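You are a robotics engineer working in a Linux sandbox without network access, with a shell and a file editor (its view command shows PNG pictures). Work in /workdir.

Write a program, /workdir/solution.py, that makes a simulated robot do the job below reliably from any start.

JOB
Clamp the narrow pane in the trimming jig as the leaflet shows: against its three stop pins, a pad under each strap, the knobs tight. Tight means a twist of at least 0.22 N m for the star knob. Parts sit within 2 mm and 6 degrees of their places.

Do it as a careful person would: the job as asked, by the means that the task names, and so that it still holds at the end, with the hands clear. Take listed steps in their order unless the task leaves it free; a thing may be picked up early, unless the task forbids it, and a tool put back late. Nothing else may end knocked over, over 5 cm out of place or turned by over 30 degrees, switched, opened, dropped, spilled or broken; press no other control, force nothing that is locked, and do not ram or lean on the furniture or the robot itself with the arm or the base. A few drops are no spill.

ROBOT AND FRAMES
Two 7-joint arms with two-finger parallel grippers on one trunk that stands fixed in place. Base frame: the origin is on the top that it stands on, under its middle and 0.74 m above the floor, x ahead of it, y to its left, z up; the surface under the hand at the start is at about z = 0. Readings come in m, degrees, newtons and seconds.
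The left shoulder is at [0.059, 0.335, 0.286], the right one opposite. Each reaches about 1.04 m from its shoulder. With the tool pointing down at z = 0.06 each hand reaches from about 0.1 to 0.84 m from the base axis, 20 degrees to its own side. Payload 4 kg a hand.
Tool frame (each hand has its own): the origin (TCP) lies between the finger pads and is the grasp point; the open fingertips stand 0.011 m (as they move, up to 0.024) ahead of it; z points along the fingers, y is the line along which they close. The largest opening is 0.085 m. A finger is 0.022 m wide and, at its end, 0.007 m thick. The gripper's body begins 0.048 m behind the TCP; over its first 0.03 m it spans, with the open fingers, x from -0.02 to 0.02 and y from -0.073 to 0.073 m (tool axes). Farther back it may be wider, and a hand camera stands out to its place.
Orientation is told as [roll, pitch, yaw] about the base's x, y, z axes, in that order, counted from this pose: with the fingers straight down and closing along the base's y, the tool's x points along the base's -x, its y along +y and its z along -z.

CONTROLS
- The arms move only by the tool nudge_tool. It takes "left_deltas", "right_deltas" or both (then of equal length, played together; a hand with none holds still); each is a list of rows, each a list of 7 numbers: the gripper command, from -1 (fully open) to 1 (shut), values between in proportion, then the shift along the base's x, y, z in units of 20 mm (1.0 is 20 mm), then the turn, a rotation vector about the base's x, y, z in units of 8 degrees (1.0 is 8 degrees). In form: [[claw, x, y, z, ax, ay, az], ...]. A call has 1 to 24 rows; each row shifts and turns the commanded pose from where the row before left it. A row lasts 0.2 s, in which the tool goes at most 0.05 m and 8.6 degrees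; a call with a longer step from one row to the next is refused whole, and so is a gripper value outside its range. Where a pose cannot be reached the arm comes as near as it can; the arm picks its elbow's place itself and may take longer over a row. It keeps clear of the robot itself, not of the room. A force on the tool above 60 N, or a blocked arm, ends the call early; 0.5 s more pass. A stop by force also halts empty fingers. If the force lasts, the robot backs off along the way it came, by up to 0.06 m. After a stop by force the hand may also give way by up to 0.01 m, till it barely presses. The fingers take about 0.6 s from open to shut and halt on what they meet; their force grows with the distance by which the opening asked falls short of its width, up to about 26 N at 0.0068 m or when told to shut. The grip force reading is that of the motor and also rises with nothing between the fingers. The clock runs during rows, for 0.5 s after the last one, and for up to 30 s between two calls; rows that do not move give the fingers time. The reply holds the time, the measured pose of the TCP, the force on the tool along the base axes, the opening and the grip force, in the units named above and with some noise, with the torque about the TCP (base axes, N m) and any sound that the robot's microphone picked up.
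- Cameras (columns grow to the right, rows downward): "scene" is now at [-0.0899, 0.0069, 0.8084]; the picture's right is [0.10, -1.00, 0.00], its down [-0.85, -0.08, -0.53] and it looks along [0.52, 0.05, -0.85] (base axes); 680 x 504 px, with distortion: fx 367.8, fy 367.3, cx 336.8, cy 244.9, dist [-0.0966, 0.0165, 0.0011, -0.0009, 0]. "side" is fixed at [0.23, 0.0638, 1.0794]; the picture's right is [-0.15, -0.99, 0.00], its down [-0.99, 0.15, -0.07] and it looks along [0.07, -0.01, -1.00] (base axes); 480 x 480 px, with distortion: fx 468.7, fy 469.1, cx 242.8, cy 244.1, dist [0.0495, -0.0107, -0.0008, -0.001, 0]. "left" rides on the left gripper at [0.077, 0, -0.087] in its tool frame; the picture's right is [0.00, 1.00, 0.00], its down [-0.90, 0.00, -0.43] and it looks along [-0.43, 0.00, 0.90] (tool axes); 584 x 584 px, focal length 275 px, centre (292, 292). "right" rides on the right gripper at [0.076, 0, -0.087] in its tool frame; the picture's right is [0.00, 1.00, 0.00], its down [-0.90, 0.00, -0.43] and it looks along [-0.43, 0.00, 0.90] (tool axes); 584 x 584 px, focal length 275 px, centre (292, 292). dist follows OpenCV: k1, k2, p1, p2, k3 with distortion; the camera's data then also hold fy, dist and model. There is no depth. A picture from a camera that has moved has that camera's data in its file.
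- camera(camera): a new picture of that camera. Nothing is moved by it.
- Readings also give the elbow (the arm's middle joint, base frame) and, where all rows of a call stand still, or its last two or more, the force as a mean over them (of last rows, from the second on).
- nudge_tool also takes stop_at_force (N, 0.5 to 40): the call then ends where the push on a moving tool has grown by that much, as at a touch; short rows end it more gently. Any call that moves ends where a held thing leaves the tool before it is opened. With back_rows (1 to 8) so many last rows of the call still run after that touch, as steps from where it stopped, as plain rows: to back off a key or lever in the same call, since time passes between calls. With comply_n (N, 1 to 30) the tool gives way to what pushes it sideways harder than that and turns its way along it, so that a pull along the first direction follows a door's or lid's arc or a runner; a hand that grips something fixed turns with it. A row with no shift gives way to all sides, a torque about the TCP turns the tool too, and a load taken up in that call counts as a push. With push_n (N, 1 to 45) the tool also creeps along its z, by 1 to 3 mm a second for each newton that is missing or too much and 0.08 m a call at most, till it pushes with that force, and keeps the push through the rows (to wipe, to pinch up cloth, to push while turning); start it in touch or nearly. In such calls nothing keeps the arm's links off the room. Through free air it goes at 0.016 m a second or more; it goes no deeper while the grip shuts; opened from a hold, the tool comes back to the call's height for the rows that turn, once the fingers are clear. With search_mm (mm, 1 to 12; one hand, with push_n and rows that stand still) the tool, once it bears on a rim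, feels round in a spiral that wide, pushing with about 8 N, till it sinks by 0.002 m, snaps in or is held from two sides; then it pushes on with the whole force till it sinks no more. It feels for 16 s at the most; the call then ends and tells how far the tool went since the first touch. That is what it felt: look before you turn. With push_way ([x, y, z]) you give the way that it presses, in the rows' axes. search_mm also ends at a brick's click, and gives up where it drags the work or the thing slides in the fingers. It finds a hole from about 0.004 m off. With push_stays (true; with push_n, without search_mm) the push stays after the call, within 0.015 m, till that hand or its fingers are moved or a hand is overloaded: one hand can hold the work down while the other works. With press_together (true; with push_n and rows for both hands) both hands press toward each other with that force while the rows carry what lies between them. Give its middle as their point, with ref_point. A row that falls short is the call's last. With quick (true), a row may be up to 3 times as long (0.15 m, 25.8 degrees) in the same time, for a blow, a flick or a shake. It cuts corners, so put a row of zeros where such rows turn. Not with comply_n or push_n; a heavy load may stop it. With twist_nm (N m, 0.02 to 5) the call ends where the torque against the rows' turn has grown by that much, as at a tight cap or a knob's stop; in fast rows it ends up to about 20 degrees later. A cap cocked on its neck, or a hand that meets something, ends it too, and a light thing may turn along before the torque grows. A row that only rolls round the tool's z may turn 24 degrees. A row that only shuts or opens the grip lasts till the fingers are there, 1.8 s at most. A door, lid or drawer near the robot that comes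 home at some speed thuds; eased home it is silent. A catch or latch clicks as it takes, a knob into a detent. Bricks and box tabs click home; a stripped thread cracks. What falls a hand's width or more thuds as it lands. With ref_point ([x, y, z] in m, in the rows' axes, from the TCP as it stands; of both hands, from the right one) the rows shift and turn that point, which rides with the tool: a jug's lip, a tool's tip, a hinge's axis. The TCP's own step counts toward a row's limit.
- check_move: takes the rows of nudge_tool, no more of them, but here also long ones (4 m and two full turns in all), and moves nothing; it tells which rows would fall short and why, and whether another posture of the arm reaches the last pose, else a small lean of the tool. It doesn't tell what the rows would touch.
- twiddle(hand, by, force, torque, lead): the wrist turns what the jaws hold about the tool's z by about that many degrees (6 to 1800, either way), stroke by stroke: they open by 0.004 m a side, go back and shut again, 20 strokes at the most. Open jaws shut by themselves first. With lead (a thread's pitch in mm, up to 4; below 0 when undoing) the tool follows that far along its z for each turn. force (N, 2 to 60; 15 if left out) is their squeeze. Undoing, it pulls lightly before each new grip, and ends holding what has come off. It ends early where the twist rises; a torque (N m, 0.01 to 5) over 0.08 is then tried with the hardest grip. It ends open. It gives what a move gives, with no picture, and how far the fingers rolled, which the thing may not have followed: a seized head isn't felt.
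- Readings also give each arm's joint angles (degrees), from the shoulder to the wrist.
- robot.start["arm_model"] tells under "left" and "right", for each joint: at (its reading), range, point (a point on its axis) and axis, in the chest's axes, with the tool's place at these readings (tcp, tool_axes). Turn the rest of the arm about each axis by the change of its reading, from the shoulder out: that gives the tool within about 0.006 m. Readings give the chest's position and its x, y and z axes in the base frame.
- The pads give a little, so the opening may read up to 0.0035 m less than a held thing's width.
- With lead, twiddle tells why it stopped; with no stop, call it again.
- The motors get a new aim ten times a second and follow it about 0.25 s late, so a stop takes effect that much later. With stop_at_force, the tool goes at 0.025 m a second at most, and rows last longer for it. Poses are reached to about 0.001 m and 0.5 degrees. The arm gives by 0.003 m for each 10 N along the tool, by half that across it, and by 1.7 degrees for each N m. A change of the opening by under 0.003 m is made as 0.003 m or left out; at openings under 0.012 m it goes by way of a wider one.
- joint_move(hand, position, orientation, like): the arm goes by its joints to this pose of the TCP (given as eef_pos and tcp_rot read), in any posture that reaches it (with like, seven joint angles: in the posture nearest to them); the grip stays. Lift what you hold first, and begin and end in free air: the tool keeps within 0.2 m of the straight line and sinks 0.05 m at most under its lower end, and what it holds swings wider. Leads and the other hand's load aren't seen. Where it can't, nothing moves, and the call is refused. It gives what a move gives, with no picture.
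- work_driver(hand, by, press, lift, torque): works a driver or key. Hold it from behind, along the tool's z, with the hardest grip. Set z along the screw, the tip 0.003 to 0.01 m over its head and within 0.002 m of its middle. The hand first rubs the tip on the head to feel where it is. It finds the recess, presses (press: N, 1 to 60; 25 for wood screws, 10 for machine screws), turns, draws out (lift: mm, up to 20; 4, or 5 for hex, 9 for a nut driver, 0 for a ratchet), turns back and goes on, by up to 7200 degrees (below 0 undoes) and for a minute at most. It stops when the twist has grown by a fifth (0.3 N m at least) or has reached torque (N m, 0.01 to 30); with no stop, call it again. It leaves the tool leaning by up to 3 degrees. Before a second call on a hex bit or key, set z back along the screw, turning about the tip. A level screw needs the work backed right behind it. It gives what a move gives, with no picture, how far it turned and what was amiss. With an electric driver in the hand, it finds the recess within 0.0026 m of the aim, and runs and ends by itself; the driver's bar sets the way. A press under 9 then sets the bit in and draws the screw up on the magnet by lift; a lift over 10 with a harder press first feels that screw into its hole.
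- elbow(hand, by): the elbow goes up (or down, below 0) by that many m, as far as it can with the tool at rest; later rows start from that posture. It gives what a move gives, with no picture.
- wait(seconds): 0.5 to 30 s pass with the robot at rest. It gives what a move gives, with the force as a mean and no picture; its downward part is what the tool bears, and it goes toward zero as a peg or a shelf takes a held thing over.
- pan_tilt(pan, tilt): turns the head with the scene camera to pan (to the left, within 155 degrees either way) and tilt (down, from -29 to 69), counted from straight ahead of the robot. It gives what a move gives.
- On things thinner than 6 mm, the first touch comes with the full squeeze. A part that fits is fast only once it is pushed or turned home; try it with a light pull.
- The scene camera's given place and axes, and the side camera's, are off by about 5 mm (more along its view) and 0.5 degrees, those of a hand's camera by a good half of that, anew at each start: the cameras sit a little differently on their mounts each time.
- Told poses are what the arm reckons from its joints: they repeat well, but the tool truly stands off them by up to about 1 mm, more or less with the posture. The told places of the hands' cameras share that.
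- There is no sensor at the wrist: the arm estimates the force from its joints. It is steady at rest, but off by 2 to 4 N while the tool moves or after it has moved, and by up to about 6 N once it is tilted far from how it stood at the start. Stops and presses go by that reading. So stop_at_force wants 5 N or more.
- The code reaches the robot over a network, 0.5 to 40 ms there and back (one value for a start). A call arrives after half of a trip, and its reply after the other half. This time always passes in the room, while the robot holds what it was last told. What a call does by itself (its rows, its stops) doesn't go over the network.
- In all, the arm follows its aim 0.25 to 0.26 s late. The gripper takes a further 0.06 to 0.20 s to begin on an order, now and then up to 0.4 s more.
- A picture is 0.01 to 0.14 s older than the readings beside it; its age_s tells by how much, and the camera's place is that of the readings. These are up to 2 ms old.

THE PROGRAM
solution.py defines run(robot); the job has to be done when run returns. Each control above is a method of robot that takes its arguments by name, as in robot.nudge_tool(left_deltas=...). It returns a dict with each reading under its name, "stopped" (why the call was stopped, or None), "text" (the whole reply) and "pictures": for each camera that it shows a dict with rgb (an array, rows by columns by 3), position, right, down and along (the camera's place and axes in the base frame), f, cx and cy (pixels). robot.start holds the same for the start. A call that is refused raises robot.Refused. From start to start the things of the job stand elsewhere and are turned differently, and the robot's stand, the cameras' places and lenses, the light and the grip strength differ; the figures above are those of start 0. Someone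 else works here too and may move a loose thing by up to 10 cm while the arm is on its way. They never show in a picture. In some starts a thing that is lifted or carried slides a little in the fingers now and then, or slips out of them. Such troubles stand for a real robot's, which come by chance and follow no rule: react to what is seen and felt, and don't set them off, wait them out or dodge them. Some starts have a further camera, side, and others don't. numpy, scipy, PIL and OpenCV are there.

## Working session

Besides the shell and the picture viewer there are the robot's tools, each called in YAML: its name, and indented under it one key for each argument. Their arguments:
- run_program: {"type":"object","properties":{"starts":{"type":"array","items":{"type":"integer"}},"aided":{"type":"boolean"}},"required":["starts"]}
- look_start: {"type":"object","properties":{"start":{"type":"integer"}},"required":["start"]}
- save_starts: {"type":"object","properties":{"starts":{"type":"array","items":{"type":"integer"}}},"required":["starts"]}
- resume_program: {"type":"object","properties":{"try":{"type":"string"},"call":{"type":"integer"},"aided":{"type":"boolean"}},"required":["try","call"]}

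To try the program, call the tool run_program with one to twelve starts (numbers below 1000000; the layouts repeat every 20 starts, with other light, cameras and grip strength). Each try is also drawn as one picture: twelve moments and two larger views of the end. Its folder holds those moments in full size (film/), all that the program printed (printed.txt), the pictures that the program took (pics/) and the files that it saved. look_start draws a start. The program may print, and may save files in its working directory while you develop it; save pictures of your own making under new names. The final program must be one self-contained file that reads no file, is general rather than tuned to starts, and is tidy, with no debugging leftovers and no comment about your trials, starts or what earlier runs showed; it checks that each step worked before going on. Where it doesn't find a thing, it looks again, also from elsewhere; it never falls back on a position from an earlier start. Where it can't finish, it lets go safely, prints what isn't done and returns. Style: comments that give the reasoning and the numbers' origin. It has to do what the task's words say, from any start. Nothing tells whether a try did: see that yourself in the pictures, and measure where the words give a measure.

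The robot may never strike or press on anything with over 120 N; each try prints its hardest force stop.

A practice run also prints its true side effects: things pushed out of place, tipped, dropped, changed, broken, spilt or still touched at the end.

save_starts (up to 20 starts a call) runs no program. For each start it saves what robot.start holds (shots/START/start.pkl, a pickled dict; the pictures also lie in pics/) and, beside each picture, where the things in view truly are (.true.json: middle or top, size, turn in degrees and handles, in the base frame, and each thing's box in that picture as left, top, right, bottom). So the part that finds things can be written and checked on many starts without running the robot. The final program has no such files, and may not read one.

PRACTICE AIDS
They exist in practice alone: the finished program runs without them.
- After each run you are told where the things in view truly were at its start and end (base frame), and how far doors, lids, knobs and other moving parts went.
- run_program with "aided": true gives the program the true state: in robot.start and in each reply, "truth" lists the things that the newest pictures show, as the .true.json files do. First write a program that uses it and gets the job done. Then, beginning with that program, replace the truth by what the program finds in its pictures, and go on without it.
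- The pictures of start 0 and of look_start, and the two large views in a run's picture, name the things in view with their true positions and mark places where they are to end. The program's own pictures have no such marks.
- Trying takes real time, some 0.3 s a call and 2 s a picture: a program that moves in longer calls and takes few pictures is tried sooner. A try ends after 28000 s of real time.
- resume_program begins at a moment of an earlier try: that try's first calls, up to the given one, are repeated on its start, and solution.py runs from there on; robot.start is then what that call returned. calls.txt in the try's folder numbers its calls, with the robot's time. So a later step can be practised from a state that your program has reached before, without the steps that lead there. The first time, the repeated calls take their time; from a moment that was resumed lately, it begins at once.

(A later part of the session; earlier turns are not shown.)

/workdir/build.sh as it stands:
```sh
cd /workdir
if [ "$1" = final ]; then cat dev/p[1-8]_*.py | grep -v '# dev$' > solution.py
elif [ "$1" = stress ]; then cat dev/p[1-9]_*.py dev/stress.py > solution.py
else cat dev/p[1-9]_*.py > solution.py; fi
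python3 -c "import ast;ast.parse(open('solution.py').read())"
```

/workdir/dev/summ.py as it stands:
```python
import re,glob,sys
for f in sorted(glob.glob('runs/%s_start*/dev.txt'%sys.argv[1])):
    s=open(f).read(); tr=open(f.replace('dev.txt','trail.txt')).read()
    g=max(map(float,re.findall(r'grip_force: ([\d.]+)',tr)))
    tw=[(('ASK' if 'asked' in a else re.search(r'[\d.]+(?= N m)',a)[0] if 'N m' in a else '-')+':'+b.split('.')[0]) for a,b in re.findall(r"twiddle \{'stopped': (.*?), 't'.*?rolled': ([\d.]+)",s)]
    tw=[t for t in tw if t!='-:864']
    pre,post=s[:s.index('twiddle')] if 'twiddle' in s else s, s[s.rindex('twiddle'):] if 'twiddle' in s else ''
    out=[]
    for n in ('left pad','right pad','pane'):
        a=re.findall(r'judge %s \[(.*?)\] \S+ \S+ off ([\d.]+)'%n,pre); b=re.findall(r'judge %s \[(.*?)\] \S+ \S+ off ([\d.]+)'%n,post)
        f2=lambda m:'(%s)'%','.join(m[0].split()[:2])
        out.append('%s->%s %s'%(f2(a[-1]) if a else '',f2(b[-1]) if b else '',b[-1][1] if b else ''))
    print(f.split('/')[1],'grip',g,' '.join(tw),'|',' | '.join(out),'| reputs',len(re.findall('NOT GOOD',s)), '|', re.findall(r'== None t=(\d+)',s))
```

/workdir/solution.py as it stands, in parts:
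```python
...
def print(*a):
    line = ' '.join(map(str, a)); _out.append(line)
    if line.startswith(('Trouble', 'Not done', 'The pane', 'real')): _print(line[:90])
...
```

run_program:
  starts: [49,50,51,52,53,54,55,57,58,59,60,61]

```text
start 49: the program ran to its end; ended at 1118 s after 445 calls; force stops 0; side effects: none; picture: runs/021_start49/film.png
truly, at the start (base frame, m): stop pin middle [0.506, 0.388, 0.017], turned 116.0 degrees; stop pin middle [0.509, 0.286, 0.017], turned -132.0 degrees; stop pin middle [0.263, 0.167, 0.017], turned -70.0 degrees; narrow framed pane middle [0.214, 0.299, 0.005], turned -57.0 degrees; plywood pad middle [0.308, -0.193, 0.006], turned -4.0 degrees; short clamp strap middle [0.417, -0.179, 0.006], turned 74.0 degrees; plywood pad middle [0.361, -0.331, 0.006], turned -121.0 degrees; short clamp strap middle [0.443, -0.299, 0.006], turned 21.0 degrees; star knob middle [0.196, -0.303, 0.011], turned 128.0 degrees; star knob middle [0.37, -0.257, 0.011], turned -122.0 degrees; leaflet middle [0.625, -0.042, 0.133], turned -78.0 degrees; pin block middle [0.405, 0.27, 0.01], turned -90.0 degrees; tape measure middle [0.725, -0.48, 0.033], turned -115.0 degrees
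truly, at the end (base frame, m): stop pin middle [0.319, 0.05, 0.023], turned 57.0 degrees; stop pin middle [0.318, -0.05, 0.023], turned -3.0 degrees; stop pin middle [0.355, 0.084, 0.023], turned -68.0 degrees; narrow framed pane middle [0.355, 0.0, 0.025], turned -90.0 degrees; plywood pad middle [0.355, 0.044, 0.034], turned -90.0 degrees; short clamp strap middle [0.392, 0.045, 0.046], turned -90.0 degrees; plywood pad middle [0.355, -0.045, 0.034], turned -90.0 degrees; short clamp strap middle [0.392, -0.046, 0.046], turned -90.0 degrees; star knob middle [0.399, -0.045, 0.063], turned 119.0 degrees; star knob middle [0.399, 0.045, 0.063], turned -121.0 degrees
Trouble: the stop pin isn't where it seemed to be.
The pane is clamped.
real 1089 cpu 109

start 50: the program ran to its end; ended at 1041 s after 457 calls; force stops 0; side effects: none; picture: runs/021_start50/film.png
truly, at the start (base frame, m): stop pin middle [0.353, 0.4, 0.017], turned -28.0 degrees; stop pin middle [0.474, 0.254, 0.017], turned 76.0 degrees; stop pin middle [0.518, 0.05, 0.017], turned -16.0 degrees; narrow framed pane middle [0.227, 0.278, 0.005], turned -83.0 degrees; plywood pad middle [0.167, -0.045, 0.006], turned -42.0 degrees; short clamp strap middle [0.341, -0.193, 0.006], turned -102.0 degrees; plywood pad middle [0.11, -0.224, 0.006], turned -109.0 degrees; short clamp strap middle [0.456, -0.208, 0.006], turned -104.0 degrees; star knob middle [0.316, -0.381, 0.011], turned 149.0 degrees; star knob middle [0.446, -0.329, 0.011], turned -179.0 degrees; pin block middle [0.405, 0.27, 0.01], turned -90.0 degrees; leaflet middle [0.674, -0.02, 0.133], turned -100.0 degrees
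truly, at the end (base frame, m): stop pin middle [0.319, -0.05, 0.023], turned -158.0 degrees; stop pin middle [0.319, 0.05, 0.023], turned 44.0 degrees; stop pin middle [0.355, 0.084, 0.023], turned -48.0 degrees; narrow framed pane middle [0.355, 0.0, 0.025], turned -90.0 degrees; plywood pad middle [0.355, -0.045, 0.034], turned 90.0 degrees; short clamp strap middle [0.393, -0.044, 0.046], turned -90.0 degrees; plywood pad middle [0.355, 0.045, 0.034], turned 90.0 degrees; short clamp strap middle [0.393, 0.044, 0.046], turned -90.0 degrees; star knob middle [0.399, -0.045, 0.063], turned 138.0 degrees; star knob middle [0.399, 0.045, 0.063], turned 169.0 degrees
Trouble: the stop pin isn't where it seemed to be.
The pane is clamped.
real 1094 cpu 96

start 51: the program ran to its end; ended at 1078 s after 452 calls; force stops 0; side effects: none; picture: runs/021_start51/film.png
truly, at the start (base frame, m): stop pin middle [0.513, 0.352, 0.017], turned 50.0 degrees; stop pin middle [0.497, 0.205, 0.017], turned -141.0 degrees; stop pin middle [0.446, 0.161, 0.017], turned -119.0 degrees; narrow framed pane middle [0.22, 0.289, 0.005], turned 87.0 degrees; plywood pad middle [0.296, -0.186, 0.006], turned -154.0 degrees; short clamp strap middle [0.496, -0.213, 0.006], turned 123.0 degrees; plywood pad middle [0.371, -0.22, 0.006], turned 20.0 degrees; short clamp strap middle [0.458, -0.301, 0.006], turned 116.0 degrees; star knob middle [0.256, -0.393, 0.011], turned 93.0 degrees; star knob middle [0.451, -0.414, 0.011], turned 166.0 degrees; leaflet middle [0.639, 0.089, 0.133], turned -92.0 degrees; pin block middle [0.405, 0.27, 0.01], turned -90.0 degrees; tape measure middle [0.725, -0.48, 0.033], turned -115.0 degrees
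truly, at the end (base frame, m): stop pin middle [0.318, -0.05, 0.023], turned -11.0 degrees; stop pin middle [0.318, 0.05, 0.023], turned -174.0 degrees; stop pin middle [0.355, 0.084, 0.023], turned -150.0 degrees; narrow framed pane middle [0.354, 0.0, 0.025], turned 90.0 degrees; plywood pad middle [0.355, 0.045, 0.034], turned -90.0 degrees; short clamp strap middle [0.393, -0.045, 0.046], turned -90.0 degrees; plywood pad middle [0.355, -0.044, 0.034], turned -90.0 degrees; short clamp strap middle [0.393, 0.045, 0.046], turned -90.0 degrees; star knob middle [0.399, 0.045, 0.063], turned 81.0 degrees; star knob middle [0.399, -0.045, 0.063], turned 160.0 degrees
Trouble: the pane isn't where it seemed to be.
The pane is clamped.
real 1066 cpu 106

start 52: the program ran to its end; ended at 970 s after 404 calls; force stops 0; side effects: none; picture: runs/021_start52/film.png
truly, at the start (base frame, m): stop pin middle [0.567, 0.281, 0.017], turned -41.0 degrees; stop pin middle [0.396, 0.278, 0.023], turned -100.0 degrees; stop pin middle [0.492, 0.244, 0.017], turned -160.0 degrees; narrow framed pane middle [0.264, 0.254, 0.005], turned -61.0 degrees; plywood pad middle [0.221, -0.111, 0.006], turned 159.0 degrees; short clamp strap middle [0.37, -0.195, 0.006], turned -6.0 degrees; plywood pad middle [0.21, -0.308, 0.006], turned -165.0 degrees; short clamp strap middle [0.286, -0.221, 0.006], turned -101.0 degrees; star knob middle [0.233, -0.377, 0.011], turned -34.0 degrees; star knob middle [0.408, -0.342, 0.011], turned -82.0 degrees; leaflet middle [0.64, -0.039, 0.133], turned -107.0 degrees; pin block middle [0.396, 0.278, 0.01], turned -100.0 degrees; tape measure middle [0.725, -0.48, 0.033], turned -115.0 degrees
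truly, at the end (base frame, m): stop pin middle [0.355, 0.084, 0.023], turned -69.0 degrees; stop pin middle [0.319, -0.05, 0.023], turned -131.0 degrees; stop pin middle [0.319, 0.05, 0.023], turned 168.0 degrees; narrow framed pane middle [0.355, 0.0, 0.025], turned -90.0 degrees; plywood pad middle [0.355, -0.046, 0.034], turned -90.0 degrees; short clamp strap middle [0.393, 0.045, 0.046], turned -90.0 degrees; plywood pad middle [0.355, 0.044, 0.034], turned 90.0 degrees; short clamp strap middle [0.393, -0.045, 0.046], turned -90.0 degrees; star knob middle [0.399, 0.045, 0.063], turned -69.0 degrees; star knob middle [0.399, -0.045, 0.063], turned -92.0 degrees
The pane is clamped.
real 955 cpu 76

start 53: the program ran to its end; ended at 978 s after 407 calls; force stops 0; side effects: none; picture: runs/021_start53/film.png
truly, at the start (base frame, m): stop pin middle [0.284, 0.024, 0.017], turned -118.0 degrees; stop pin middle [0.459, 0.111, 0.017], turned -40.0 degrees; stop pin middle [0.45, -0.045, 0.017], turned 51.0 degrees; narrow framed pane middle [0.165, -0.007, 0.005], turned 148.0 degrees; plywood pad middle [0.186, -0.375, 0.006], turned 66.0 degrees; short clamp strap middle [0.433, -0.324, 0.006], turned -45.0 degrees; plywood pad middle [0.327, -0.491, 0.006], turned -3.0 degrees; short clamp strap middle [0.35, -0.412, 0.006], turned 175.0 degrees; star knob middle [0.171, -0.528, 0.011], turned -121.0 degrees; star knob middle [0.465, -0.55, 0.011], turned -167.0 degrees; leaflet middle [0.634, -0.139, 0.133], turned -82.0 degrees; tape measure middle [0.675, -0.68, 0.033], turned -115.0 degrees; pin block middle [0.355, 0.07, 0.01], turned -90.0 degrees
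truly, at the end (base frame, m): stop pin middle [0.269, -0.15, 0.023], turned -117.0 degrees; stop pin middle [0.268, -0.25, 0.023], turned -70.0 degrees; stop pin middle [0.305, -0.116, 0.023], turned 20.0 degrees; narrow framed pane middle [0.305, -0.2, 0.025], turned 90.0 degrees; plywood pad middle [0.304, -0.245, 0.034], turned 90.0 degrees; short clamp strap middle [0.343, -0.155, 0.046], turned -90.0 degrees; plywood pad middle [0.305, -0.156, 0.034], turned 89.0 degrees; short clamp strap middle [0.342, -0.245, 0.046], turned -90.0 degrees; star knob middle [0.349, -0.155, 0.063], turned -99.0 degrees; star knob middle [0.349, -0.245, 0.063], turned -155.0 degrees
The pane is clamped.
real 1023 cpu 81

start 54: the program ran to its end; ended at 1228 s after 521 calls; force stops 0; side effects: none; picture: runs/021_start54/film.png
truly, at the start (base frame, m): stop pin middle [0.515, 0.33, 0.017], turned 160.0 degrees; stop pin middle [0.472, 0.273, 0.017], turned -139.0 degrees; stop pin middle [0.486, 0.114, 0.017], turned 136.0 degrees; narrow framed pane middle [0.274, 0.234, 0.005], turned -142.0 degrees; plywood pad middle [0.235, -0.15, 0.006], turned -38.0 degrees; short clamp strap middle [0.453, -0.189, 0.006], turned 74.0 degrees; plywood pad middle [0.141, -0.142, 0.006], turned 136.0 degrees; short clamp strap middle [0.419, -0.25, 0.006], turned -102.0 degrees; star knob middle [0.208, -0.331, 0.011], turned 19.0 degrees; star knob middle [0.35, -0.331, 0.011], turned -74.0 degrees; leaflet middle [0.645, 0.078, 0.133], turned -85.0 degrees; pin block middle [0.405, 0.27, 0.01], turned -90.0 degrees
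truly, at the end (base frame, m): stop pin middle [0.319, -0.05, 0.023], turned 97.0 degrees; stop pin middle [0.318, 0.05, 0.023], turned -158.0 degrees; stop pin middle [0.355, 0.084, 0.023], turned 107.0 degrees; narrow framed pane middle [0.355, 0.0, 0.025], turned -90.0 degrees; plywood pad middle [0.355, 0.044, 0.034], turned -90.0 degrees; short clamp strap middle [0.392, 0.045, 0.046], turned -90.0 degrees; plywood pad middle [0.355, -0.046, 0.034], turned -90.0 degrees; short clamp strap middle [0.392, -0.045, 0.046], turned -90.0 degrees; star knob middle [0.399, -0.045, 0.063], turned -117.0 degrees; star knob middle [0.399, 0.045, 0.063], turned -59.0 degrees
Trouble: the stop pin slipped out of the left hand.
Trouble: the pad isn't where it seemed to be.
Trouble: the star knob slipped out of the left hand.
The pane is clamped.
real 1175 cpu 135

start 55: the program ran to its end; ended at 1071 s after 442 calls; force stops 0; side effects: none; picture: runs/021_start55/film.png
truly, at the start (base frame, m): stop pin middle [0.381, 0.328, 0.017], turned -137.0 degrees; stop pin middle [0.336, 0.284, 0.017], turned 177.0 degrees; stop pin middle [0.378, 0.067, 0.017], turned 50.0 degrees; narrow framed pane middle [0.206, 0.236, 0.005], turned 140.0 degrees; plywood pad middle [0.214, -0.214, 0.006], turned 26.0 degrees; short clamp strap middle [0.511, -0.264, 0.006], turned -100.0 degrees; plywood pad middle [0.426, -0.422, 0.006], turned 154.0 degrees; short clamp strap middle [0.456, -0.346, 0.006], turned -111.0 degrees; star knob middle [0.212, -0.348, 0.011], turned 133.0 degrees; star knob middle [0.474, -0.499, 0.011], turned 151.0 degrees; leaflet middle [0.6, 0.007, 0.133], turned -85.0 degrees; pin block middle [0.405, 0.17, 0.01], turned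 -90.0 degrees
truly, at the end (base frame, m): stop pin middle [0.318, -0.15, 0.023], turned 163.0 degrees; stop pin middle [0.318, -0.05, 0.023], turned 176.0 degrees; stop pin middle [0.355, -0.015, 0.023], turned 49.0 degrees; narrow framed pane middle [0.354, -0.1, 0.025], turned 90.0 degrees; plywood pad middle [0.356, -0.145, 0.034], turned -90.0 degrees; short clamp strap middle [0.392, -0.145, 0.046], turned -90.0 degrees; plywood pad middle [0.354, -0.056, 0.034], turned 90.0 degrees; short clamp strap middle [0.392, -0.055, 0.046], turned -90.0 degrees; star knob middle [0.399, -0.145, 0.063], turned 113.0 degrees; star knob middle [0.399, -0.055, 0.063], turned 179.0 degrees
The pane is clamped.
real 1037 cpu 77

start 57: the program ran to its end; ended at 1132 s after 472 calls; force stops 0; side effects: none; picture: runs/021_start57/film.png
truly, at the start (base frame, m): stop pin middle [0.512, 0.227, 0.017], turned 61.0 degrees; stop pin middle [0.317, 0.109, 0.017], turned -150.0 degrees; stop pin middle [0.507, 0.044, 0.017], turned -150.0 degrees; narrow framed pane middle [0.159, 0.02, 0.005], turned -75.0 degrees; plywood pad middle [0.186, -0.192, 0.006], turned -96.0 degrees; short clamp strap middle [0.397, -0.289, 0.006], turned -149.0 degrees; plywood pad middle [0.26, -0.358, 0.006], turned 157.0 degrees; short clamp strap middle [0.476, -0.294, 0.006], turned 16.0 degrees; star knob middle [0.189, -0.322, 0.011], turned -101.0 degrees; star knob middle [0.268, -0.457, 0.011], turned 120.0 degrees; leaflet middle [0.657, -0.097, 0.133], turned -85.0 degrees; pin block middle [0.405, 0.17, 0.01], turned -90.0 degrees
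truly, at the end (base frame, m): stop pin middle [0.355, -0.016, 0.023], turned 29.0 degrees; stop pin middle [0.318, -0.15, 0.023], turned 148.0 degrees; stop pin middle [0.319, -0.05, 0.023], turned -177.0 degrees; narrow framed pane middle [0.355, -0.099, 0.025], turned 90.0 degrees; plywood pad middle [0.354, -0.145, 0.034], turned -90.0 degrees; short clamp strap middle [0.392, -0.146, 0.046], turned -90.0 degrees; plywood pad middle [0.355, -0.056, 0.034], turned 90.0 degrees; short clamp strap middle [0.392, -0.055, 0.046], turned -90.0 degrees; star knob middle [0.399, -0.145, 0.063], turned -120.0 degrees; star knob middle [0.399, -0.055, 0.063], turned 150.0 degrees
Trouble: the stop pin slipped out of the left hand.
The pane is clamped.
real 1083 cpu 97

start 58: the program ran to its end; ended at 1298 s after 543 calls; force stops 0; side effects: none; picture: runs/021_start58/film.png
truly, at the start (base frame, m): stop pin middle [0.581, 0.34, 0.017], turned 45.0 degrees; stop pin middle [0.39, 0.406, 0.023], turned -98.0 degrees; stop pin middle [0.329, 0.311, 0.017], turned -129.0 degrees; narrow framed pane middle [0.232, 0.238, 0.005], turned -118.0 degrees; plywood pad middle [0.178, 0.028, 0.006], turned -54.0 degrees; short clamp strap middle [0.404, -0.12, 0.006], turned -102.0 degrees; plywood pad middle [0.198, -0.127, 0.006], turned -144.0 degrees; short clamp strap middle [0.433, -0.209, 0.006], turned -132.0 degrees; star knob middle [0.105, -0.218, 0.011], turned 179.0 degrees; star knob middle [0.283, -0.321, 0.011], turned -151.0 degrees; leaflet middle [0.598, -0.024, 0.133], turned -92.0 degrees; pin block middle [0.39, 0.406, 0.01], turned -98.0 degrees
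truly, at the end (base frame, m): stop pin middle [0.319, 0.05, 0.023], turned -15.0 degrees; stop pin middle [0.319, 0.15, 0.023], turned -156.0 degrees; stop pin middle [0.355, 0.184, 0.023], turned -129.0 degrees; narrow framed pane middle [0.355, 0.101, 0.025], turned -90.0 degrees; plywood pad middle [0.355, 0.054, 0.034], turned 90.0 degrees; short clamp strap middle [0.393, 0.145, 0.046], turned -90.0 degrees; plywood pad middle [0.355, 0.145, 0.034], turned 90.0 degrees; short clamp strap middle [0.393, 0.055, 0.046], turned -90.0 degrees; star knob middle [0.399, 0.055, 0.063], turned 140.0 degrees; star knob middle [0.399, 0.145, 0.063], turned -159.0 degrees; pin block middle [0.39, 0.406, 0.01], turned -98.0 degrees
Trouble: the strap slipped out of the left hand.
Trouble: the strap lies the other way up than it seemed.
Trouble: the star knob slipped out of the left hand.
The pane is clamped.
real 1217 cpu 128

start 59: the program ran to its end; ended at 1008 s after 407 calls; force stops 0; side effects: none; picture: runs/021_start59/film.png
truly, at the start (base frame, m): stop pin middle [0.36, -0.083, 0.017], turned -104.0 degrees; stop pin middle [0.467, 0.045, 0.017], turned -152.0 degrees; stop pin middle [0.469, -0.09, 0.017], turned -128.0 degrees; narrow framed pane middle [0.216, -0.004, 0.005], turned 158.0 degrees; plywood pad middle [0.187, -0.365, 0.006], turned -11.0 degrees; short clamp strap middle [0.381, -0.484, 0.006], turned 104.0 degrees; plywood pad middle [0.264, -0.417, 0.006], turned -133.0 degrees; short clamp strap middle [0.395, -0.64, 0.006], turned -177.0 degrees; star knob middle [0.314, -0.631, 0.011], turned 38.0 degrees; pin block middle [0.405, 0.02, 0.01], turned -90.0 degrees; leaflet middle [0.586, -0.359, 0.133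], turned -102.0 degrees; tape measure middle [0.724, -0.73, 0.033], turned -115.0 degrees
truly, at the end (base frame, m): stop pin middle [0.355, -0.166, 0.023], turned -105.0 degrees; stop pin middle [0.318, -0.3, 0.023], turned 177.0 degrees; stop pin middle [0.318, -0.2, 0.023], turned -160.0 degrees; narrow framed pane middle [0.355, -0.25, 0.025], turned 90.0 degrees; plywood pad middle [0.355, -0.295, 0.034], turned 90.0 degrees; short clamp strap middle [0.393, -0.206, 0.046], turned -90.0 degrees; plywood pad middle [0.354, -0.204, 0.034], turned -90.0 degrees; short clamp strap middle [0.392, -0.296, 0.046], turned -90.0 degrees; star knob middle [0.399, -0.295, 0.063], turned 87.0 degrees; star knob middle [0.399, -0.205, 0.063], turned 88.0 degrees; brass end plate middle [0.405, 0.9, 0.005], turned -90.0 degrees
The pane is clamped.
real 1074 cpu 88

start 60: the program ran to its end; ended at 1079 s after 436 calls; force stops 0; side effects: none; picture: runs/021_start60/film.png
truly, at the start (base frame, m): stop pin middle [0.623, 0.27, 0.017], turned -155.0 degrees; stop pin middle [0.467, 0.415, 0.017], turned 75.0 degrees; stop pin middle [0.341, 0.265, 0.017], turned 166.0 degrees; narrow framed pane middle [0.208, 0.266, 0.005], turned -80.0 degrees; plywood pad middle [0.214, 0.067, 0.006], turned 170.0 degrees; short clamp strap middle [0.424, -0.09, 0.006], turned -36.0 degrees; plywood pad middle [0.265, -0.182, 0.006], turned 146.0 degrees; short clamp strap middle [0.305, -0.061, 0.006], turned -93.0 degrees; star knob middle [0.25, -0.293, 0.011], turned 73.0 degrees; star knob middle [0.345, -0.218, 0.011], turned -38.0 degrees; pin block middle [0.405, 0.37, 0.01], turned -90.0 degrees; leaflet middle [0.602, -0.023, 0.133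], turned -91.0 degrees; masking tape middle [0.715, 0.58, 0.013], turned -90.0 degrees
truly, at the end (base frame, m): stop pin middle [0.355, 0.184, 0.023], turned 176.0 degrees; stop pin middle [0.318, 0.05, 0.023], turned 15.0 degrees; stop pin middle [0.318, 0.15, 0.023], turned 164.0 degrees; narrow framed pane middle [0.354, 0.1, 0.025], turned -90.0 degrees; plywood pad middle [0.354, 0.055, 0.034], turned 90.0 degrees; short clamp strap middle [0.393, 0.055, 0.046], turned -90.0 degrees; plywood pad middle [0.355, 0.145, 0.034], turned 90.0 degrees; short clamp strap middle [0.393, 0.145, 0.046], turned -90.0 degrees; star knob middle [0.399, 0.145, 0.063], turned 84.0 degrees; star knob middle [0.399, 0.055, 0.063], turned -30.0 degrees
The pane is clamped.
real 1082 cpu 78

start 61: the program ran to its end; ended at 1071 s after 424 calls; force stops 0; side effects: none; picture: runs/021_start61/film.png
truly, at the start (base frame, m): stop pin middle [0.286, 0.277, 0.017], turned -149.0 degrees; stop pin middle [0.423, 0.266, 0.017], turned -134.0 degrees; stop pin middle [0.466, 0.204, 0.017], turned -169.0 degrees; narrow framed pane middle [0.099, 0.165, 0.005], turned 33.0 degrees; plywood pad middle [0.141, 0.051, 0.006], turned 128.0 degrees; short clamp strap middle [0.388, -0.186, 0.006], turned -61.0 degrees; plywood pad middle [0.132, -0.185, 0.006], turned 59.0 degrees; short clamp strap middle [0.269, -0.159, 0.006], turned 54.0 degrees; star knob middle [0.17, -0.313, 0.011], turned -134.0 degrees; star knob middle [0.306, -0.369, 0.011], turned -79.0 degrees; leaflet middle [0.568, -0.04, 0.133], turned -95.0 degrees; pin block middle [0.355, 0.32, 0.01], turned -90.0 degrees
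truly, at the end (base frame, m): stop pin middle [0.305, 0.134, 0.023], turned -151.0 degrees; stop pin middle [0.269, 0.1, 0.023], turned -102.0 degrees; stop pin middle [0.269, 0.0, 0.023], turned -140.0 degrees; narrow framed pane middle [0.305, 0.05, 0.025], turned 90.0 degrees; plywood pad middle [0.305, 0.095, 0.034], turned -90.0 degrees; short clamp strap middle [0.343, 0.094, 0.046], turned -90.0 degrees; plywood pad middle [0.305, 0.005, 0.034], turned 90.0 degrees; short clamp strap middle [0.342, 0.005, 0.046], turned -90.0 degrees; star knob middle [0.349, 0.095, 0.063], turned 170.0 degrees; star knob middle [0.349, 0.005, 0.063], turned -125.0 degrees
The pane is clamped.
real 1073 cpu 96
```

```bash
cd /workdir; rm -rf dev_021; cp -r dev dev_021; python3 dev/summ.py 021; ls runs/021_start58 runs/021_start58/film; cat runs/021_start58/printed.txt | tail -20
```

```text
021_start49 grip 35.5 ASK:453 ASK:1 ASK:462 ASK:12 | (-1.,-0.1)->(-0.5,-0.3) 0.28 | (-1.3,-0.)->(-0.5,0.1) 0.27 | (-0.3,0.8)->(-0.5,0.6) 0.00 | reputs 0 | ['1095']
021_start50 grip 42.5 ASK:448 ASK:1 ASK:431 ASK:1 | (-0.4,-0.1)->(0.1,-0.2) 0.10 | (-0.8,-0.4)->(-0.2,-0.4) 0.21 | (0.2,0.6)->(-0.1,0.7) 0.17 | reputs 0 | ['1026']
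021_start51 grip 40.6 ASK:442 ASK:1 ASK:431 ASK:1 | (-0.6,-0.1)->(-0.3,-0.2) 0.21 | (-0.6,0.5)->(-0.4,0.5) 0.35 | (-0.6,-0.)->(-0.6,0.2) 0.06 | reputs 0 | ['1063']
021_start52 grip 40.5 ASK:442 ASK:2 ASK:432 ASK:1 | (-0.2,-0.8)->(-0.,-0.9) 0.47 | (-0.7,-0.1)->(-0.4,-0.4) 0.29 | (0.2,1.)->(0.,0.6) 0.17 | reputs 0 | ['955']
021_start53 grip 43.5 ASK:451 ASK:1 ASK:451 ASK:1 | (-0.3,-0.5)->(-0.3,-0.8) 0.42 | (-0.6,-0.3)->(-0.6,-0.3) 0.34 | (-0.5,0.4)->(-0.5,0.5) 0.00 | reputs 0 | ['964']
021_start54 grip 34.6 ASK:452 ASK:1 ASK:462 ASK:1 | (-0.9,0.1)->(-0.5,-0.3) 0.29 | (-0.7,-0.2)->(-0.3,-0.6) 0.34 | (0.1,1.)->(-0.2,0.6) 0.06 | reputs 0 | ['1205']
021_start55 grip 44.5 ASK:443 ASK:1 ASK:453 ASK:1 | (-1.3,-0.2)->(-0.7,-0.4) 0.41 | (0.2,-0.3)->(0.7,-0.3) 0.37 | (-0.6,0.1)->(-0.6,0.3) 0.02 | reputs 0 | ['1047']
021_start57 grip 31.4 ASK:454 ASK:1 ASK:453 ASK:12 | (-0.7,-0.4)->(-0.3,-0.7) 0.37 | (-1.5,0.2)->(-0.6,-0.1) 0.30 | (-0.2,0.4)->(-0.2,0.5) 0.12 | reputs 0 | ['1109']
021_start58 grip 25.4 ASK:463 ASK:1 ASK:462 ASK:307 | (-0.5,0.6)->(-0.3,0.4) 0.24 | (-0.4,-0.3)->(0.,-0.4) 0.19 | (-0.2,0.9)->(-0.3,0.6) 0.03 | reputs 0 | ['1276']
021_start59 grip 27.5 ASK:451 ASK:311 ASK:451 ASK:1 | (-1.3,0.8)->(-1.1,0.9) 0.69 | (-0.7,0.3)->(-0.2,-0.) 0.08 | (0.5,0.2)->(0.3,0.4) 0.39 | reputs 4 | ['996']
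021_start60 grip 29.4 ASK:462 ASK:1 ASK:462 ASK:271 | (-1.3,0.4)->(-0.4,0.1) 0.21 | (-1.,0.4)->(-0.7,0.5) 0.44 | (-0.8,0.5)->(-0.8,0.6) 0.00 | reputs 0 | ['1057']
021_start61 grip 37.6 ASK:462 ASK:1 ASK:472 ASK:26 | (-0.3,0.4)->(0.1,0.2) 0.12 | (-0.9,-0.1)->(-0.3,-0.2) 0.18 | (0.6,-0.6)->(0.5,-0.2) 0.41 | reputs 0 | ['1049']
runs/021_start58:
calls.txt
dev.txt
film
film.png
log.pkl
pics
printed.txt
solution.py
trail.txt

runs/021_start58/film:
00_0s.png
01_35s.png
02_82s.png
03_130s.png
04_183s.png
05_258s.png
06_398s.png
07_551s.png
08_726s.png
09_927s.png
10_1144s.png
11_1298s.png
Trouble: the strap slipped out of the left hand.
Trouble: the strap lies the other way up than it seemed.
Trouble: the star knob slipped out of the left hand.
The pane is clamped.
real 1217 cpu 128
```

View /workdir/runs/021_start58/film.png

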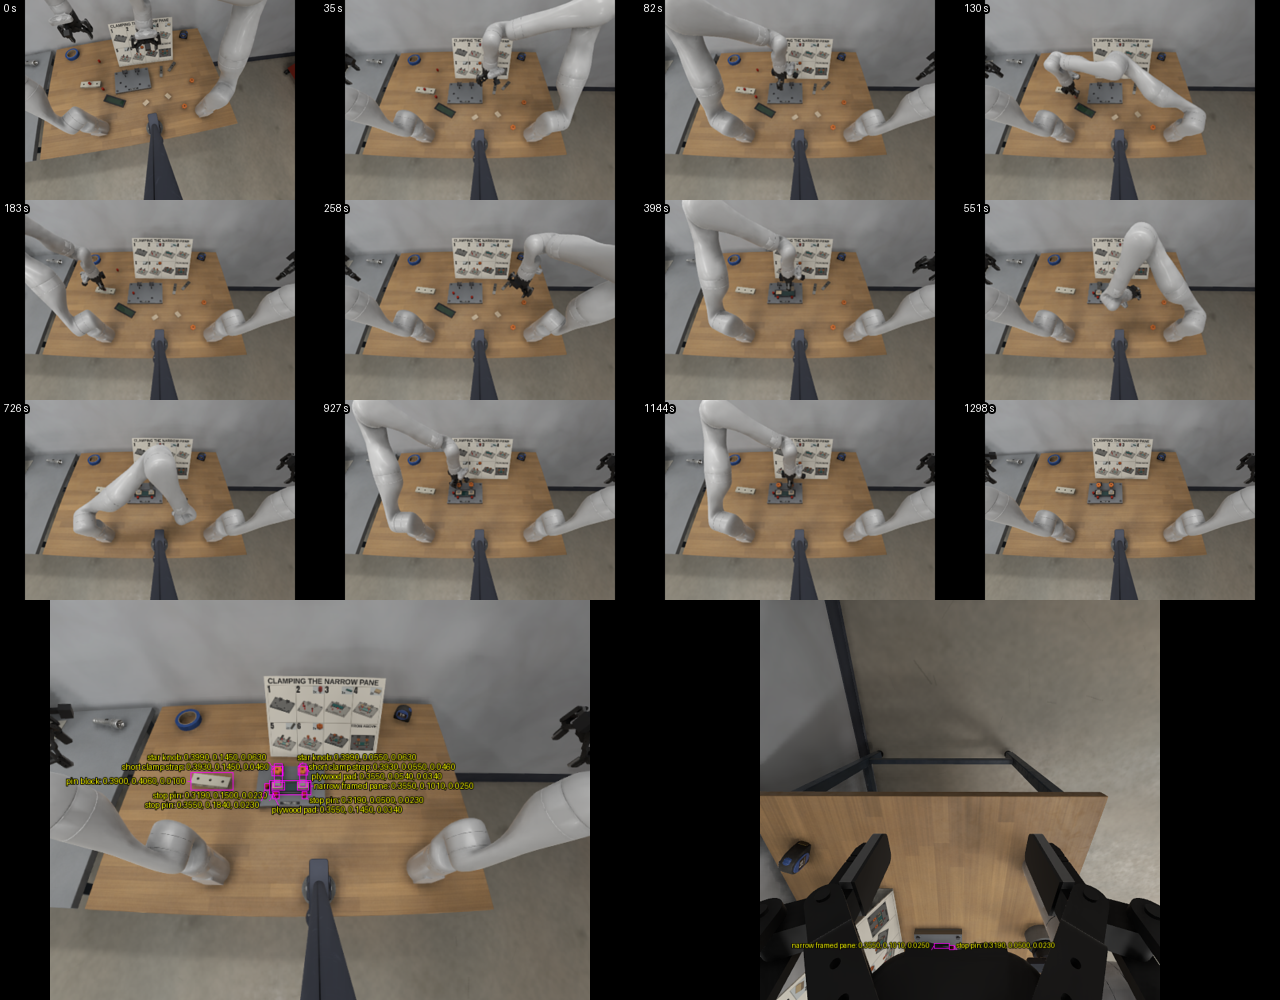

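```bash
cd /workdir; sh build.sh final; wc solution.py; grep -n "print(" solution.py; grep -n -i "dev\b\|debug\|trial\|open(\|pickle\|truth\|run [0-9]\|start [0-9]" solution.py; awk 'length>130' solution.py | wc -l; awk 'length>140 {print FILENAME": "FNR": "length}' solution.py
python3 - <<'E'
import ast,collections,re
src=open('/workdir/solution.py').read()
t=ast.parse(src)
words=collections.Counter(re.findall(r'[A-Za-z_]\w*',src))
# names defined only once in the text
for n in ast.walk(t):
    if isinstance(n,(ast.FunctionDef,ast.ClassDef)) and words[n.name]<2: print('unused def',n.name)
for n in t.body:
    if isinstance(n,ast.Assign):
        for x in ast.walk(n.targets[0]):
            if isinstance(x,ast.Name) and words[x.id]<2: print('unused const',x.id)
# locals assigned and never read
for f in ast.walk(t):
    if isinstance(f,ast.FunctionDef):
        st={x.id for x in ast.walk(f) if isinstance(x,ast.Name) and isinstance(x.ctx,ast.Store)}|{a.arg for a in f.args.args}
        ld={x.id for x in ast.walk(f) if isinstance(x,ast.Name) and isinstance(x.ctx,ast.Load)}
        u=st-ld-{'_','self'}
        if u: print(f.name,f.lineno,u)
# attributes stored and never read
st={x.attr for x in ast.walk(t) if isinstance(x,ast.Attribute) and isinstance(x.ctx,ast.Store)}
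ld={x.attr for x in ast.walk(t) if isinstance(x,ast.Attribute) and isinstance(x.ctx,ast.Load)}
print(st-ld)
E
```

```text
  2206  15063 115589 solution.py
2180:                print(f"Trouble: {trouble}.")
2197:                print(f"Trouble: {trouble}.")
2200:        print("Not done: " + ", ".join(left) + "." if left else "The pane is clamped.")
2099:        # The wrist's strokes run 144 degrees from here, about the middle of its range.
17
solution.py: 897: 141
solution.py: 1641: 147
solution.py: 2085: 144
knob_tint 355 {'light'}
find_jig 763 {'wood'}
find_clutter 795 {'light', 'a'}
set()
```

```bash
cd /workdir; grep -n "^# ---" -B3 solution.py | head -120; grep -n "NOT GOOD" -B3 -A3 runs/021_start59/dev.txt | cut -c1-170 | head -70
```

```text
17-from scipy.spatial import ConvexHull
18-from scipy.spatial.transform import Rotation
19-
20:# ----------------------------------------------------------------------------
21-# Poses.  Lengths are mm and angles degrees everywhere; a pose is a 4x4 matrix.
22:# ----------------------------------------------------------------------------
--
89-    return float(np.linalg.norm(v))
90-
91-
92:# ----------------------------------------------------------------------------
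93-# Shapes: convex solids (for hiding and for clearance) and the edges they show.
94:# ----------------------------------------------------------------------------
--
224-    return np.array([(x0, y0, z), (x1, y0, z), (x1, y1, z), (x0, y1, z)], float)
225-
226-
227:# ----------------------------------------------------------------------------
228-# The kit.  Sizes are those of the jig and its parts, as close pictures give them;
229-# the places are those of the leaflet's view from above.  The jig's frame has its
230-# origin on the plate under the middle of the clamped pane, x towards the studs.
231:# ----------------------------------------------------------------------------
--
464-KINDS = (BLOCK, PANE, PIN, KNOB, PAD, STRAP)
465-
466-
467:# ----------------------------------------------------------------------------
468-# The robot's own body, from its description and from pictures of it.
469:# ----------------------------------------------------------------------------
--
500-    return finger_solids(int(round(opening))) + [PALM] + WRIST
501-
502-
503:# ----------------------------------------------------------------------------
504-# Seeing.  Colour says roughly where a part is; its edges then say exactly.
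505:# ----------------------------------------------------------------------------
--
962-        things.append(best)
963-    return things
964-
965:# ----------------------------------------------------------------------------
966-# The arm's posture.  The robot finds the exact joint angles itself; this model
967-# (a ball shoulder, an elbow, a ball wrist) only chooses among postures and
968-# foresees the way between two of them.
969:# ----------------------------------------------------------------------------
--
1037-
1038-
1039-
1040:# ----------------------------------------------------------------------------
1041-# One hand: moving it and gripping.
1042:# ----------------------------------------------------------------------------
--
1176-        self.aim = target
1177-
1178-
1179:# ----------------------------------------------------------------------------
1180-# The bench as it was last seen.
1181:# ----------------------------------------------------------------------------
--
1408-        return found
1409-
1410-
1411:# ----------------------------------------------------------------------------
1412-# Postures, and ways across the bench.
1413:# ----------------------------------------------------------------------------
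--
1557-        hand.parked = hand.solids()
1558-
1559-
1560:# ----------------------------------------------------------------------------
1561-# Choosing a hand and a grip.
1562:# ----------------------------------------------------------------------------
--
1769-    return norm((backed(tool, HOVER) - hand.tool)[:3, 3]) < 25 and norm(turn_of(tool @ inv(hand.tool))) < 14
1770-
1771-
1772:# ----------------------------------------------------------------------------
1773-# The job.
1774:# ----------------------------------------------------------------------------
192-      judge left stop pin [-0.3  0.2  0. ] -30.0 q0.95 off 0.16 
193-      judge right stop pin [-0.3  0.1  0. ] -30.0 q0.95 off 0.16 
194-      judge pane [ 0.3  0.5 -0. ] 0.2 q0.92 off 0.39 
195:      judge left pad [-1.3  1.1  0. ] 179.5 q0.91 off 0.82 NOT GOOD
196-== left pad t=270
197-      hop left [ 355. -205.  145.] 0 [ 53.  50. -19.  61.  15.  71.  80.] off 1.0 274.4
198-      [pic 39 call 178]
--
201-      judge left stop pin [-0.2  0.1  0. ] -30.0 q0.86 off 0.12 
202-      judge right stop pin [-0.5  0.2  0. ] -30.0 q0.88 off 0.26 
203-      judge pane [ 0.3  0.5 -0. ] 0.2 q0.81 off 0.40 
204:      judge left pad [-0.9  1.   0. ] 179.9 q0.96 off 0.66 NOT GOOD
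205-      hop left [ 355. -205.  145.] 0 [ 53.  50. -19.  61.  15.  71. -40.] off 1.0 282.2
206-      [pic 40 call 181]
207-      jig [-0.25  0.08 -0.18] -0.09 0.94
--
209-      judge left stop pin [-0.1  0.1  0. ] -30.0 q0.98 off 0.08 
210-      judge right stop pin [-0.3 -0.1  0. ] -30.0 q0.96 off 0.15 
211-      judge pane [ 0.3  0.4 -0. ] 0.2 q0.75 off 0.36 
212:      judge left pad [-1.2  0.9  0. ] 179.9 q0.96 off 0.77 NOT GOOD
213-      hop left [ 355. -205.  145.] 0 [ 53.  50. -19.  61.  15.  71. -10.] off 0.0 285.3
214-      [pic 41 call 184]
215-      jig [-0.23  0.35 -0.22] -0.1 0.9
--
217-      judge left stop pin [-0.2 -0.1  0. ] -30.0 q0.98 off 0.10 
218-      judge right stop pin [-0.4 -0.1  0. ] -30.0 q0.96 off 0.19 
219-      judge pane [ 0.5  0.4 -0. ] 0.1 q0.88 off 0.45 
220:      judge left pad [-1.2  0.9  0. ] 180.0 q0.97 off 0.78 NOT GOOD
221-      hop left [ 355. -205.  145.] 0 [  53.   50.  -19.   61.   15.   71. -130.] off 3.0 292.9
222-      [pic 42 call 187]
223-      jig [-0.15  0.17 -0.24] -0.03 0.89
```

```bash
cd /workdir; for f in dev/p[1-8]_*.py; do grep -v '# dev$' $f | awk -v f=$f 'length>124 {print f": "length": "$0}'; done
```

```text
dev/p2_models.py: 127:         bar = [(x * k_, y * m, z) for x, y in ((17.3, 1.5), (12.2, 7)) for k_ in (-1, 1) for m in (-1, 1) for z in (9.2, 21.2)]
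dev/p3_view.py: 131:     for ground, _ in best_patches(view, mask, places, np.arange(-90, 90, 6), *patch(np.array([85, 125]), PLATE, 14), 100, 0.5)[:2]:
dev/p3_view.py: 130:     inner = np.array([y * EY + 10 * slope for y in along] + [y * EY + s * slope for y in (-200, 200) for s in range(30, 200, 25)])
dev/p3_view.py: 127:     outer = np.array([y * EY - 14 * EX for y in along] + [y * EY + s * slope for y in (-228, 228) for s in range(10, 130, 20)])
dev/p3_view.py: 132:         return sum(trace.agreement() for trace in traces) / seen if seen > 0.4 * sum(trace.possible for trace in traces) else np.nan
dev/p3_view.py: 138:             moves = (lifts[:, None] @ patch_moves(frame, rest, (2.5 + rest.half.max() / 30) * distance / view.focal[0])).reshape(-1, 4, 4)
dev/p3_view.py: 141:             tries += [best_move(view, kind.shape, frame @ pose(turn=tilt) @ raised(rest.T, -rest.height), moves, blur=2.0) for tilt in TILTS]
dev/p4_arm.py: 132:         upper = cos * way + np.sqrt(1 - cos ** 2 + 1e-9) * (np.cos(swings) * up + np.sin(swings) * self.outward * np.cross(up, way))
dev/p5_hand.py: 126:         rows = [[claw, *map(float, shift / count / 20), *map(float, turn / count / 8)]] * count + [[claw] + [0.0] * 6] * still
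dev/p6_world.py: 125:     knobs = [Seat(f"{side} star knob", KNOB, (*stud, THREAD), range(0, 360, 30), STUD_TOP - THREAD, 0, [strap, *strap.under])
dev/p6_world.py: 125:         return sorted((thing for thing in self.things if thing.kind is kind), key=lambda thing: -thing.quality - thing.score)
dev/p6_world.py: 135:         open_seats = [seat for seat in self.seats if (seat.kind is KNOB or not seat.good) and seat.twist is None and seat not in fixed]
dev/p6_world.py: 140:             taken = view.covered(view.blockers + known + [solid for thing in self.seated() if thing.kind is kind for solid in thing.solids])
dev/p6_world.py: 131:             found = find_parts(view, kind, taken, view.covered(bases), bare, others, self.floors, self.loose(kind), kind is wanted)
dev/p6_world.py: 129:         return thing.quality > np.clip(1.3 - thing.score + 0.1 * thing.askew, 0.5 + 0.1 * thing.askew, 0.75 - 0.05 * thing.askew)
dev/p6_world.py: 133:         return norm(sight[:2]) < view.eye[2] and norm(sight) < 1.5 * thing.distance + 150 and view.sees(outline, others).mean() > 0.8
dev/p6_world.py: 128:                     T, quality = max((T, quality + 0.05), fit([view], shape, wider, spread, others=others, reaches=(2, 1.2, 1)),
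dev/p6_world.py: 126:                 room = min(self.room(hand, joints[k:k + 1], targets[k:k + 1], other_arm, k == 0) for k in range(len(targets)))
dev/p6_world.py: 129:         return self.room(hand, path, tools, other_arm) > min(room, self.room(hand, path[[0, -1]], tools[[0, -1]], other_arm) - 5)
dev/p6_world.py: 137:         ways += [[np.array([x, y, z])] for x in (220.0, 320, 420) for y in np.arange(-700.0, 701, 100) for z in (level + 10, level + 90)]
dev/p7_plan.py: 139:         near = [solid for solid in self.others if (solid.low[:2] < tool[:2, 3] + 260).all() and (solid.high[:2] > tool[:2, 3] - 260).all()]
dev/p7_plan.py: 147:         margin, spare = max((min(room, spare / 2, clearance([solid.moved(tool) for solid in finger_solids(round(width + spare))], near, 6)), spare)
dev/p7_plan.py: 132:         goals = [self.bench.jig @ self.seat.aim @ flat(0, 0, self.seat.drop, turn) for turn in self.seat.turns] if self.seat else []
dev/p7_plan.py: 134:         key = len(further), (np.r_[T[:2, 3] / 20, 4 * T[:3, 2], 4 * T[:3, 0] * (kind.rests[0].period >= 180)].round() + 0.0).tobytes()
dev/p7_plan.py: 127:         ways = [self.seating] + [functools.partial(self.setting_down, attitudes=each) for each in ([(0, 0, 0)], kind.toppling)]
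dev/p7_plan.py: 140:                     tool = flat(*spot, top + 11 * np.sin(np.radians(lean)), yaw) @ DOWN @ pose(turn=(0, lean, 0)) @ pose(-tip_reach(0) * EZ)
dev/p8_job.py: 144:         T, quality = fit([view], KNOB.shape, best_move(view, KNOB.shape, T, moves, blur=1.0)[0], (0.05, 0.05, 3, 0, 0, 10), reaches=(2, 1.2, 1))
dev/p8_job.py: 132:         others_near = all(other.height and other.height < near for other in bench.seats if other.kind is KNOB and other is not seat)
```

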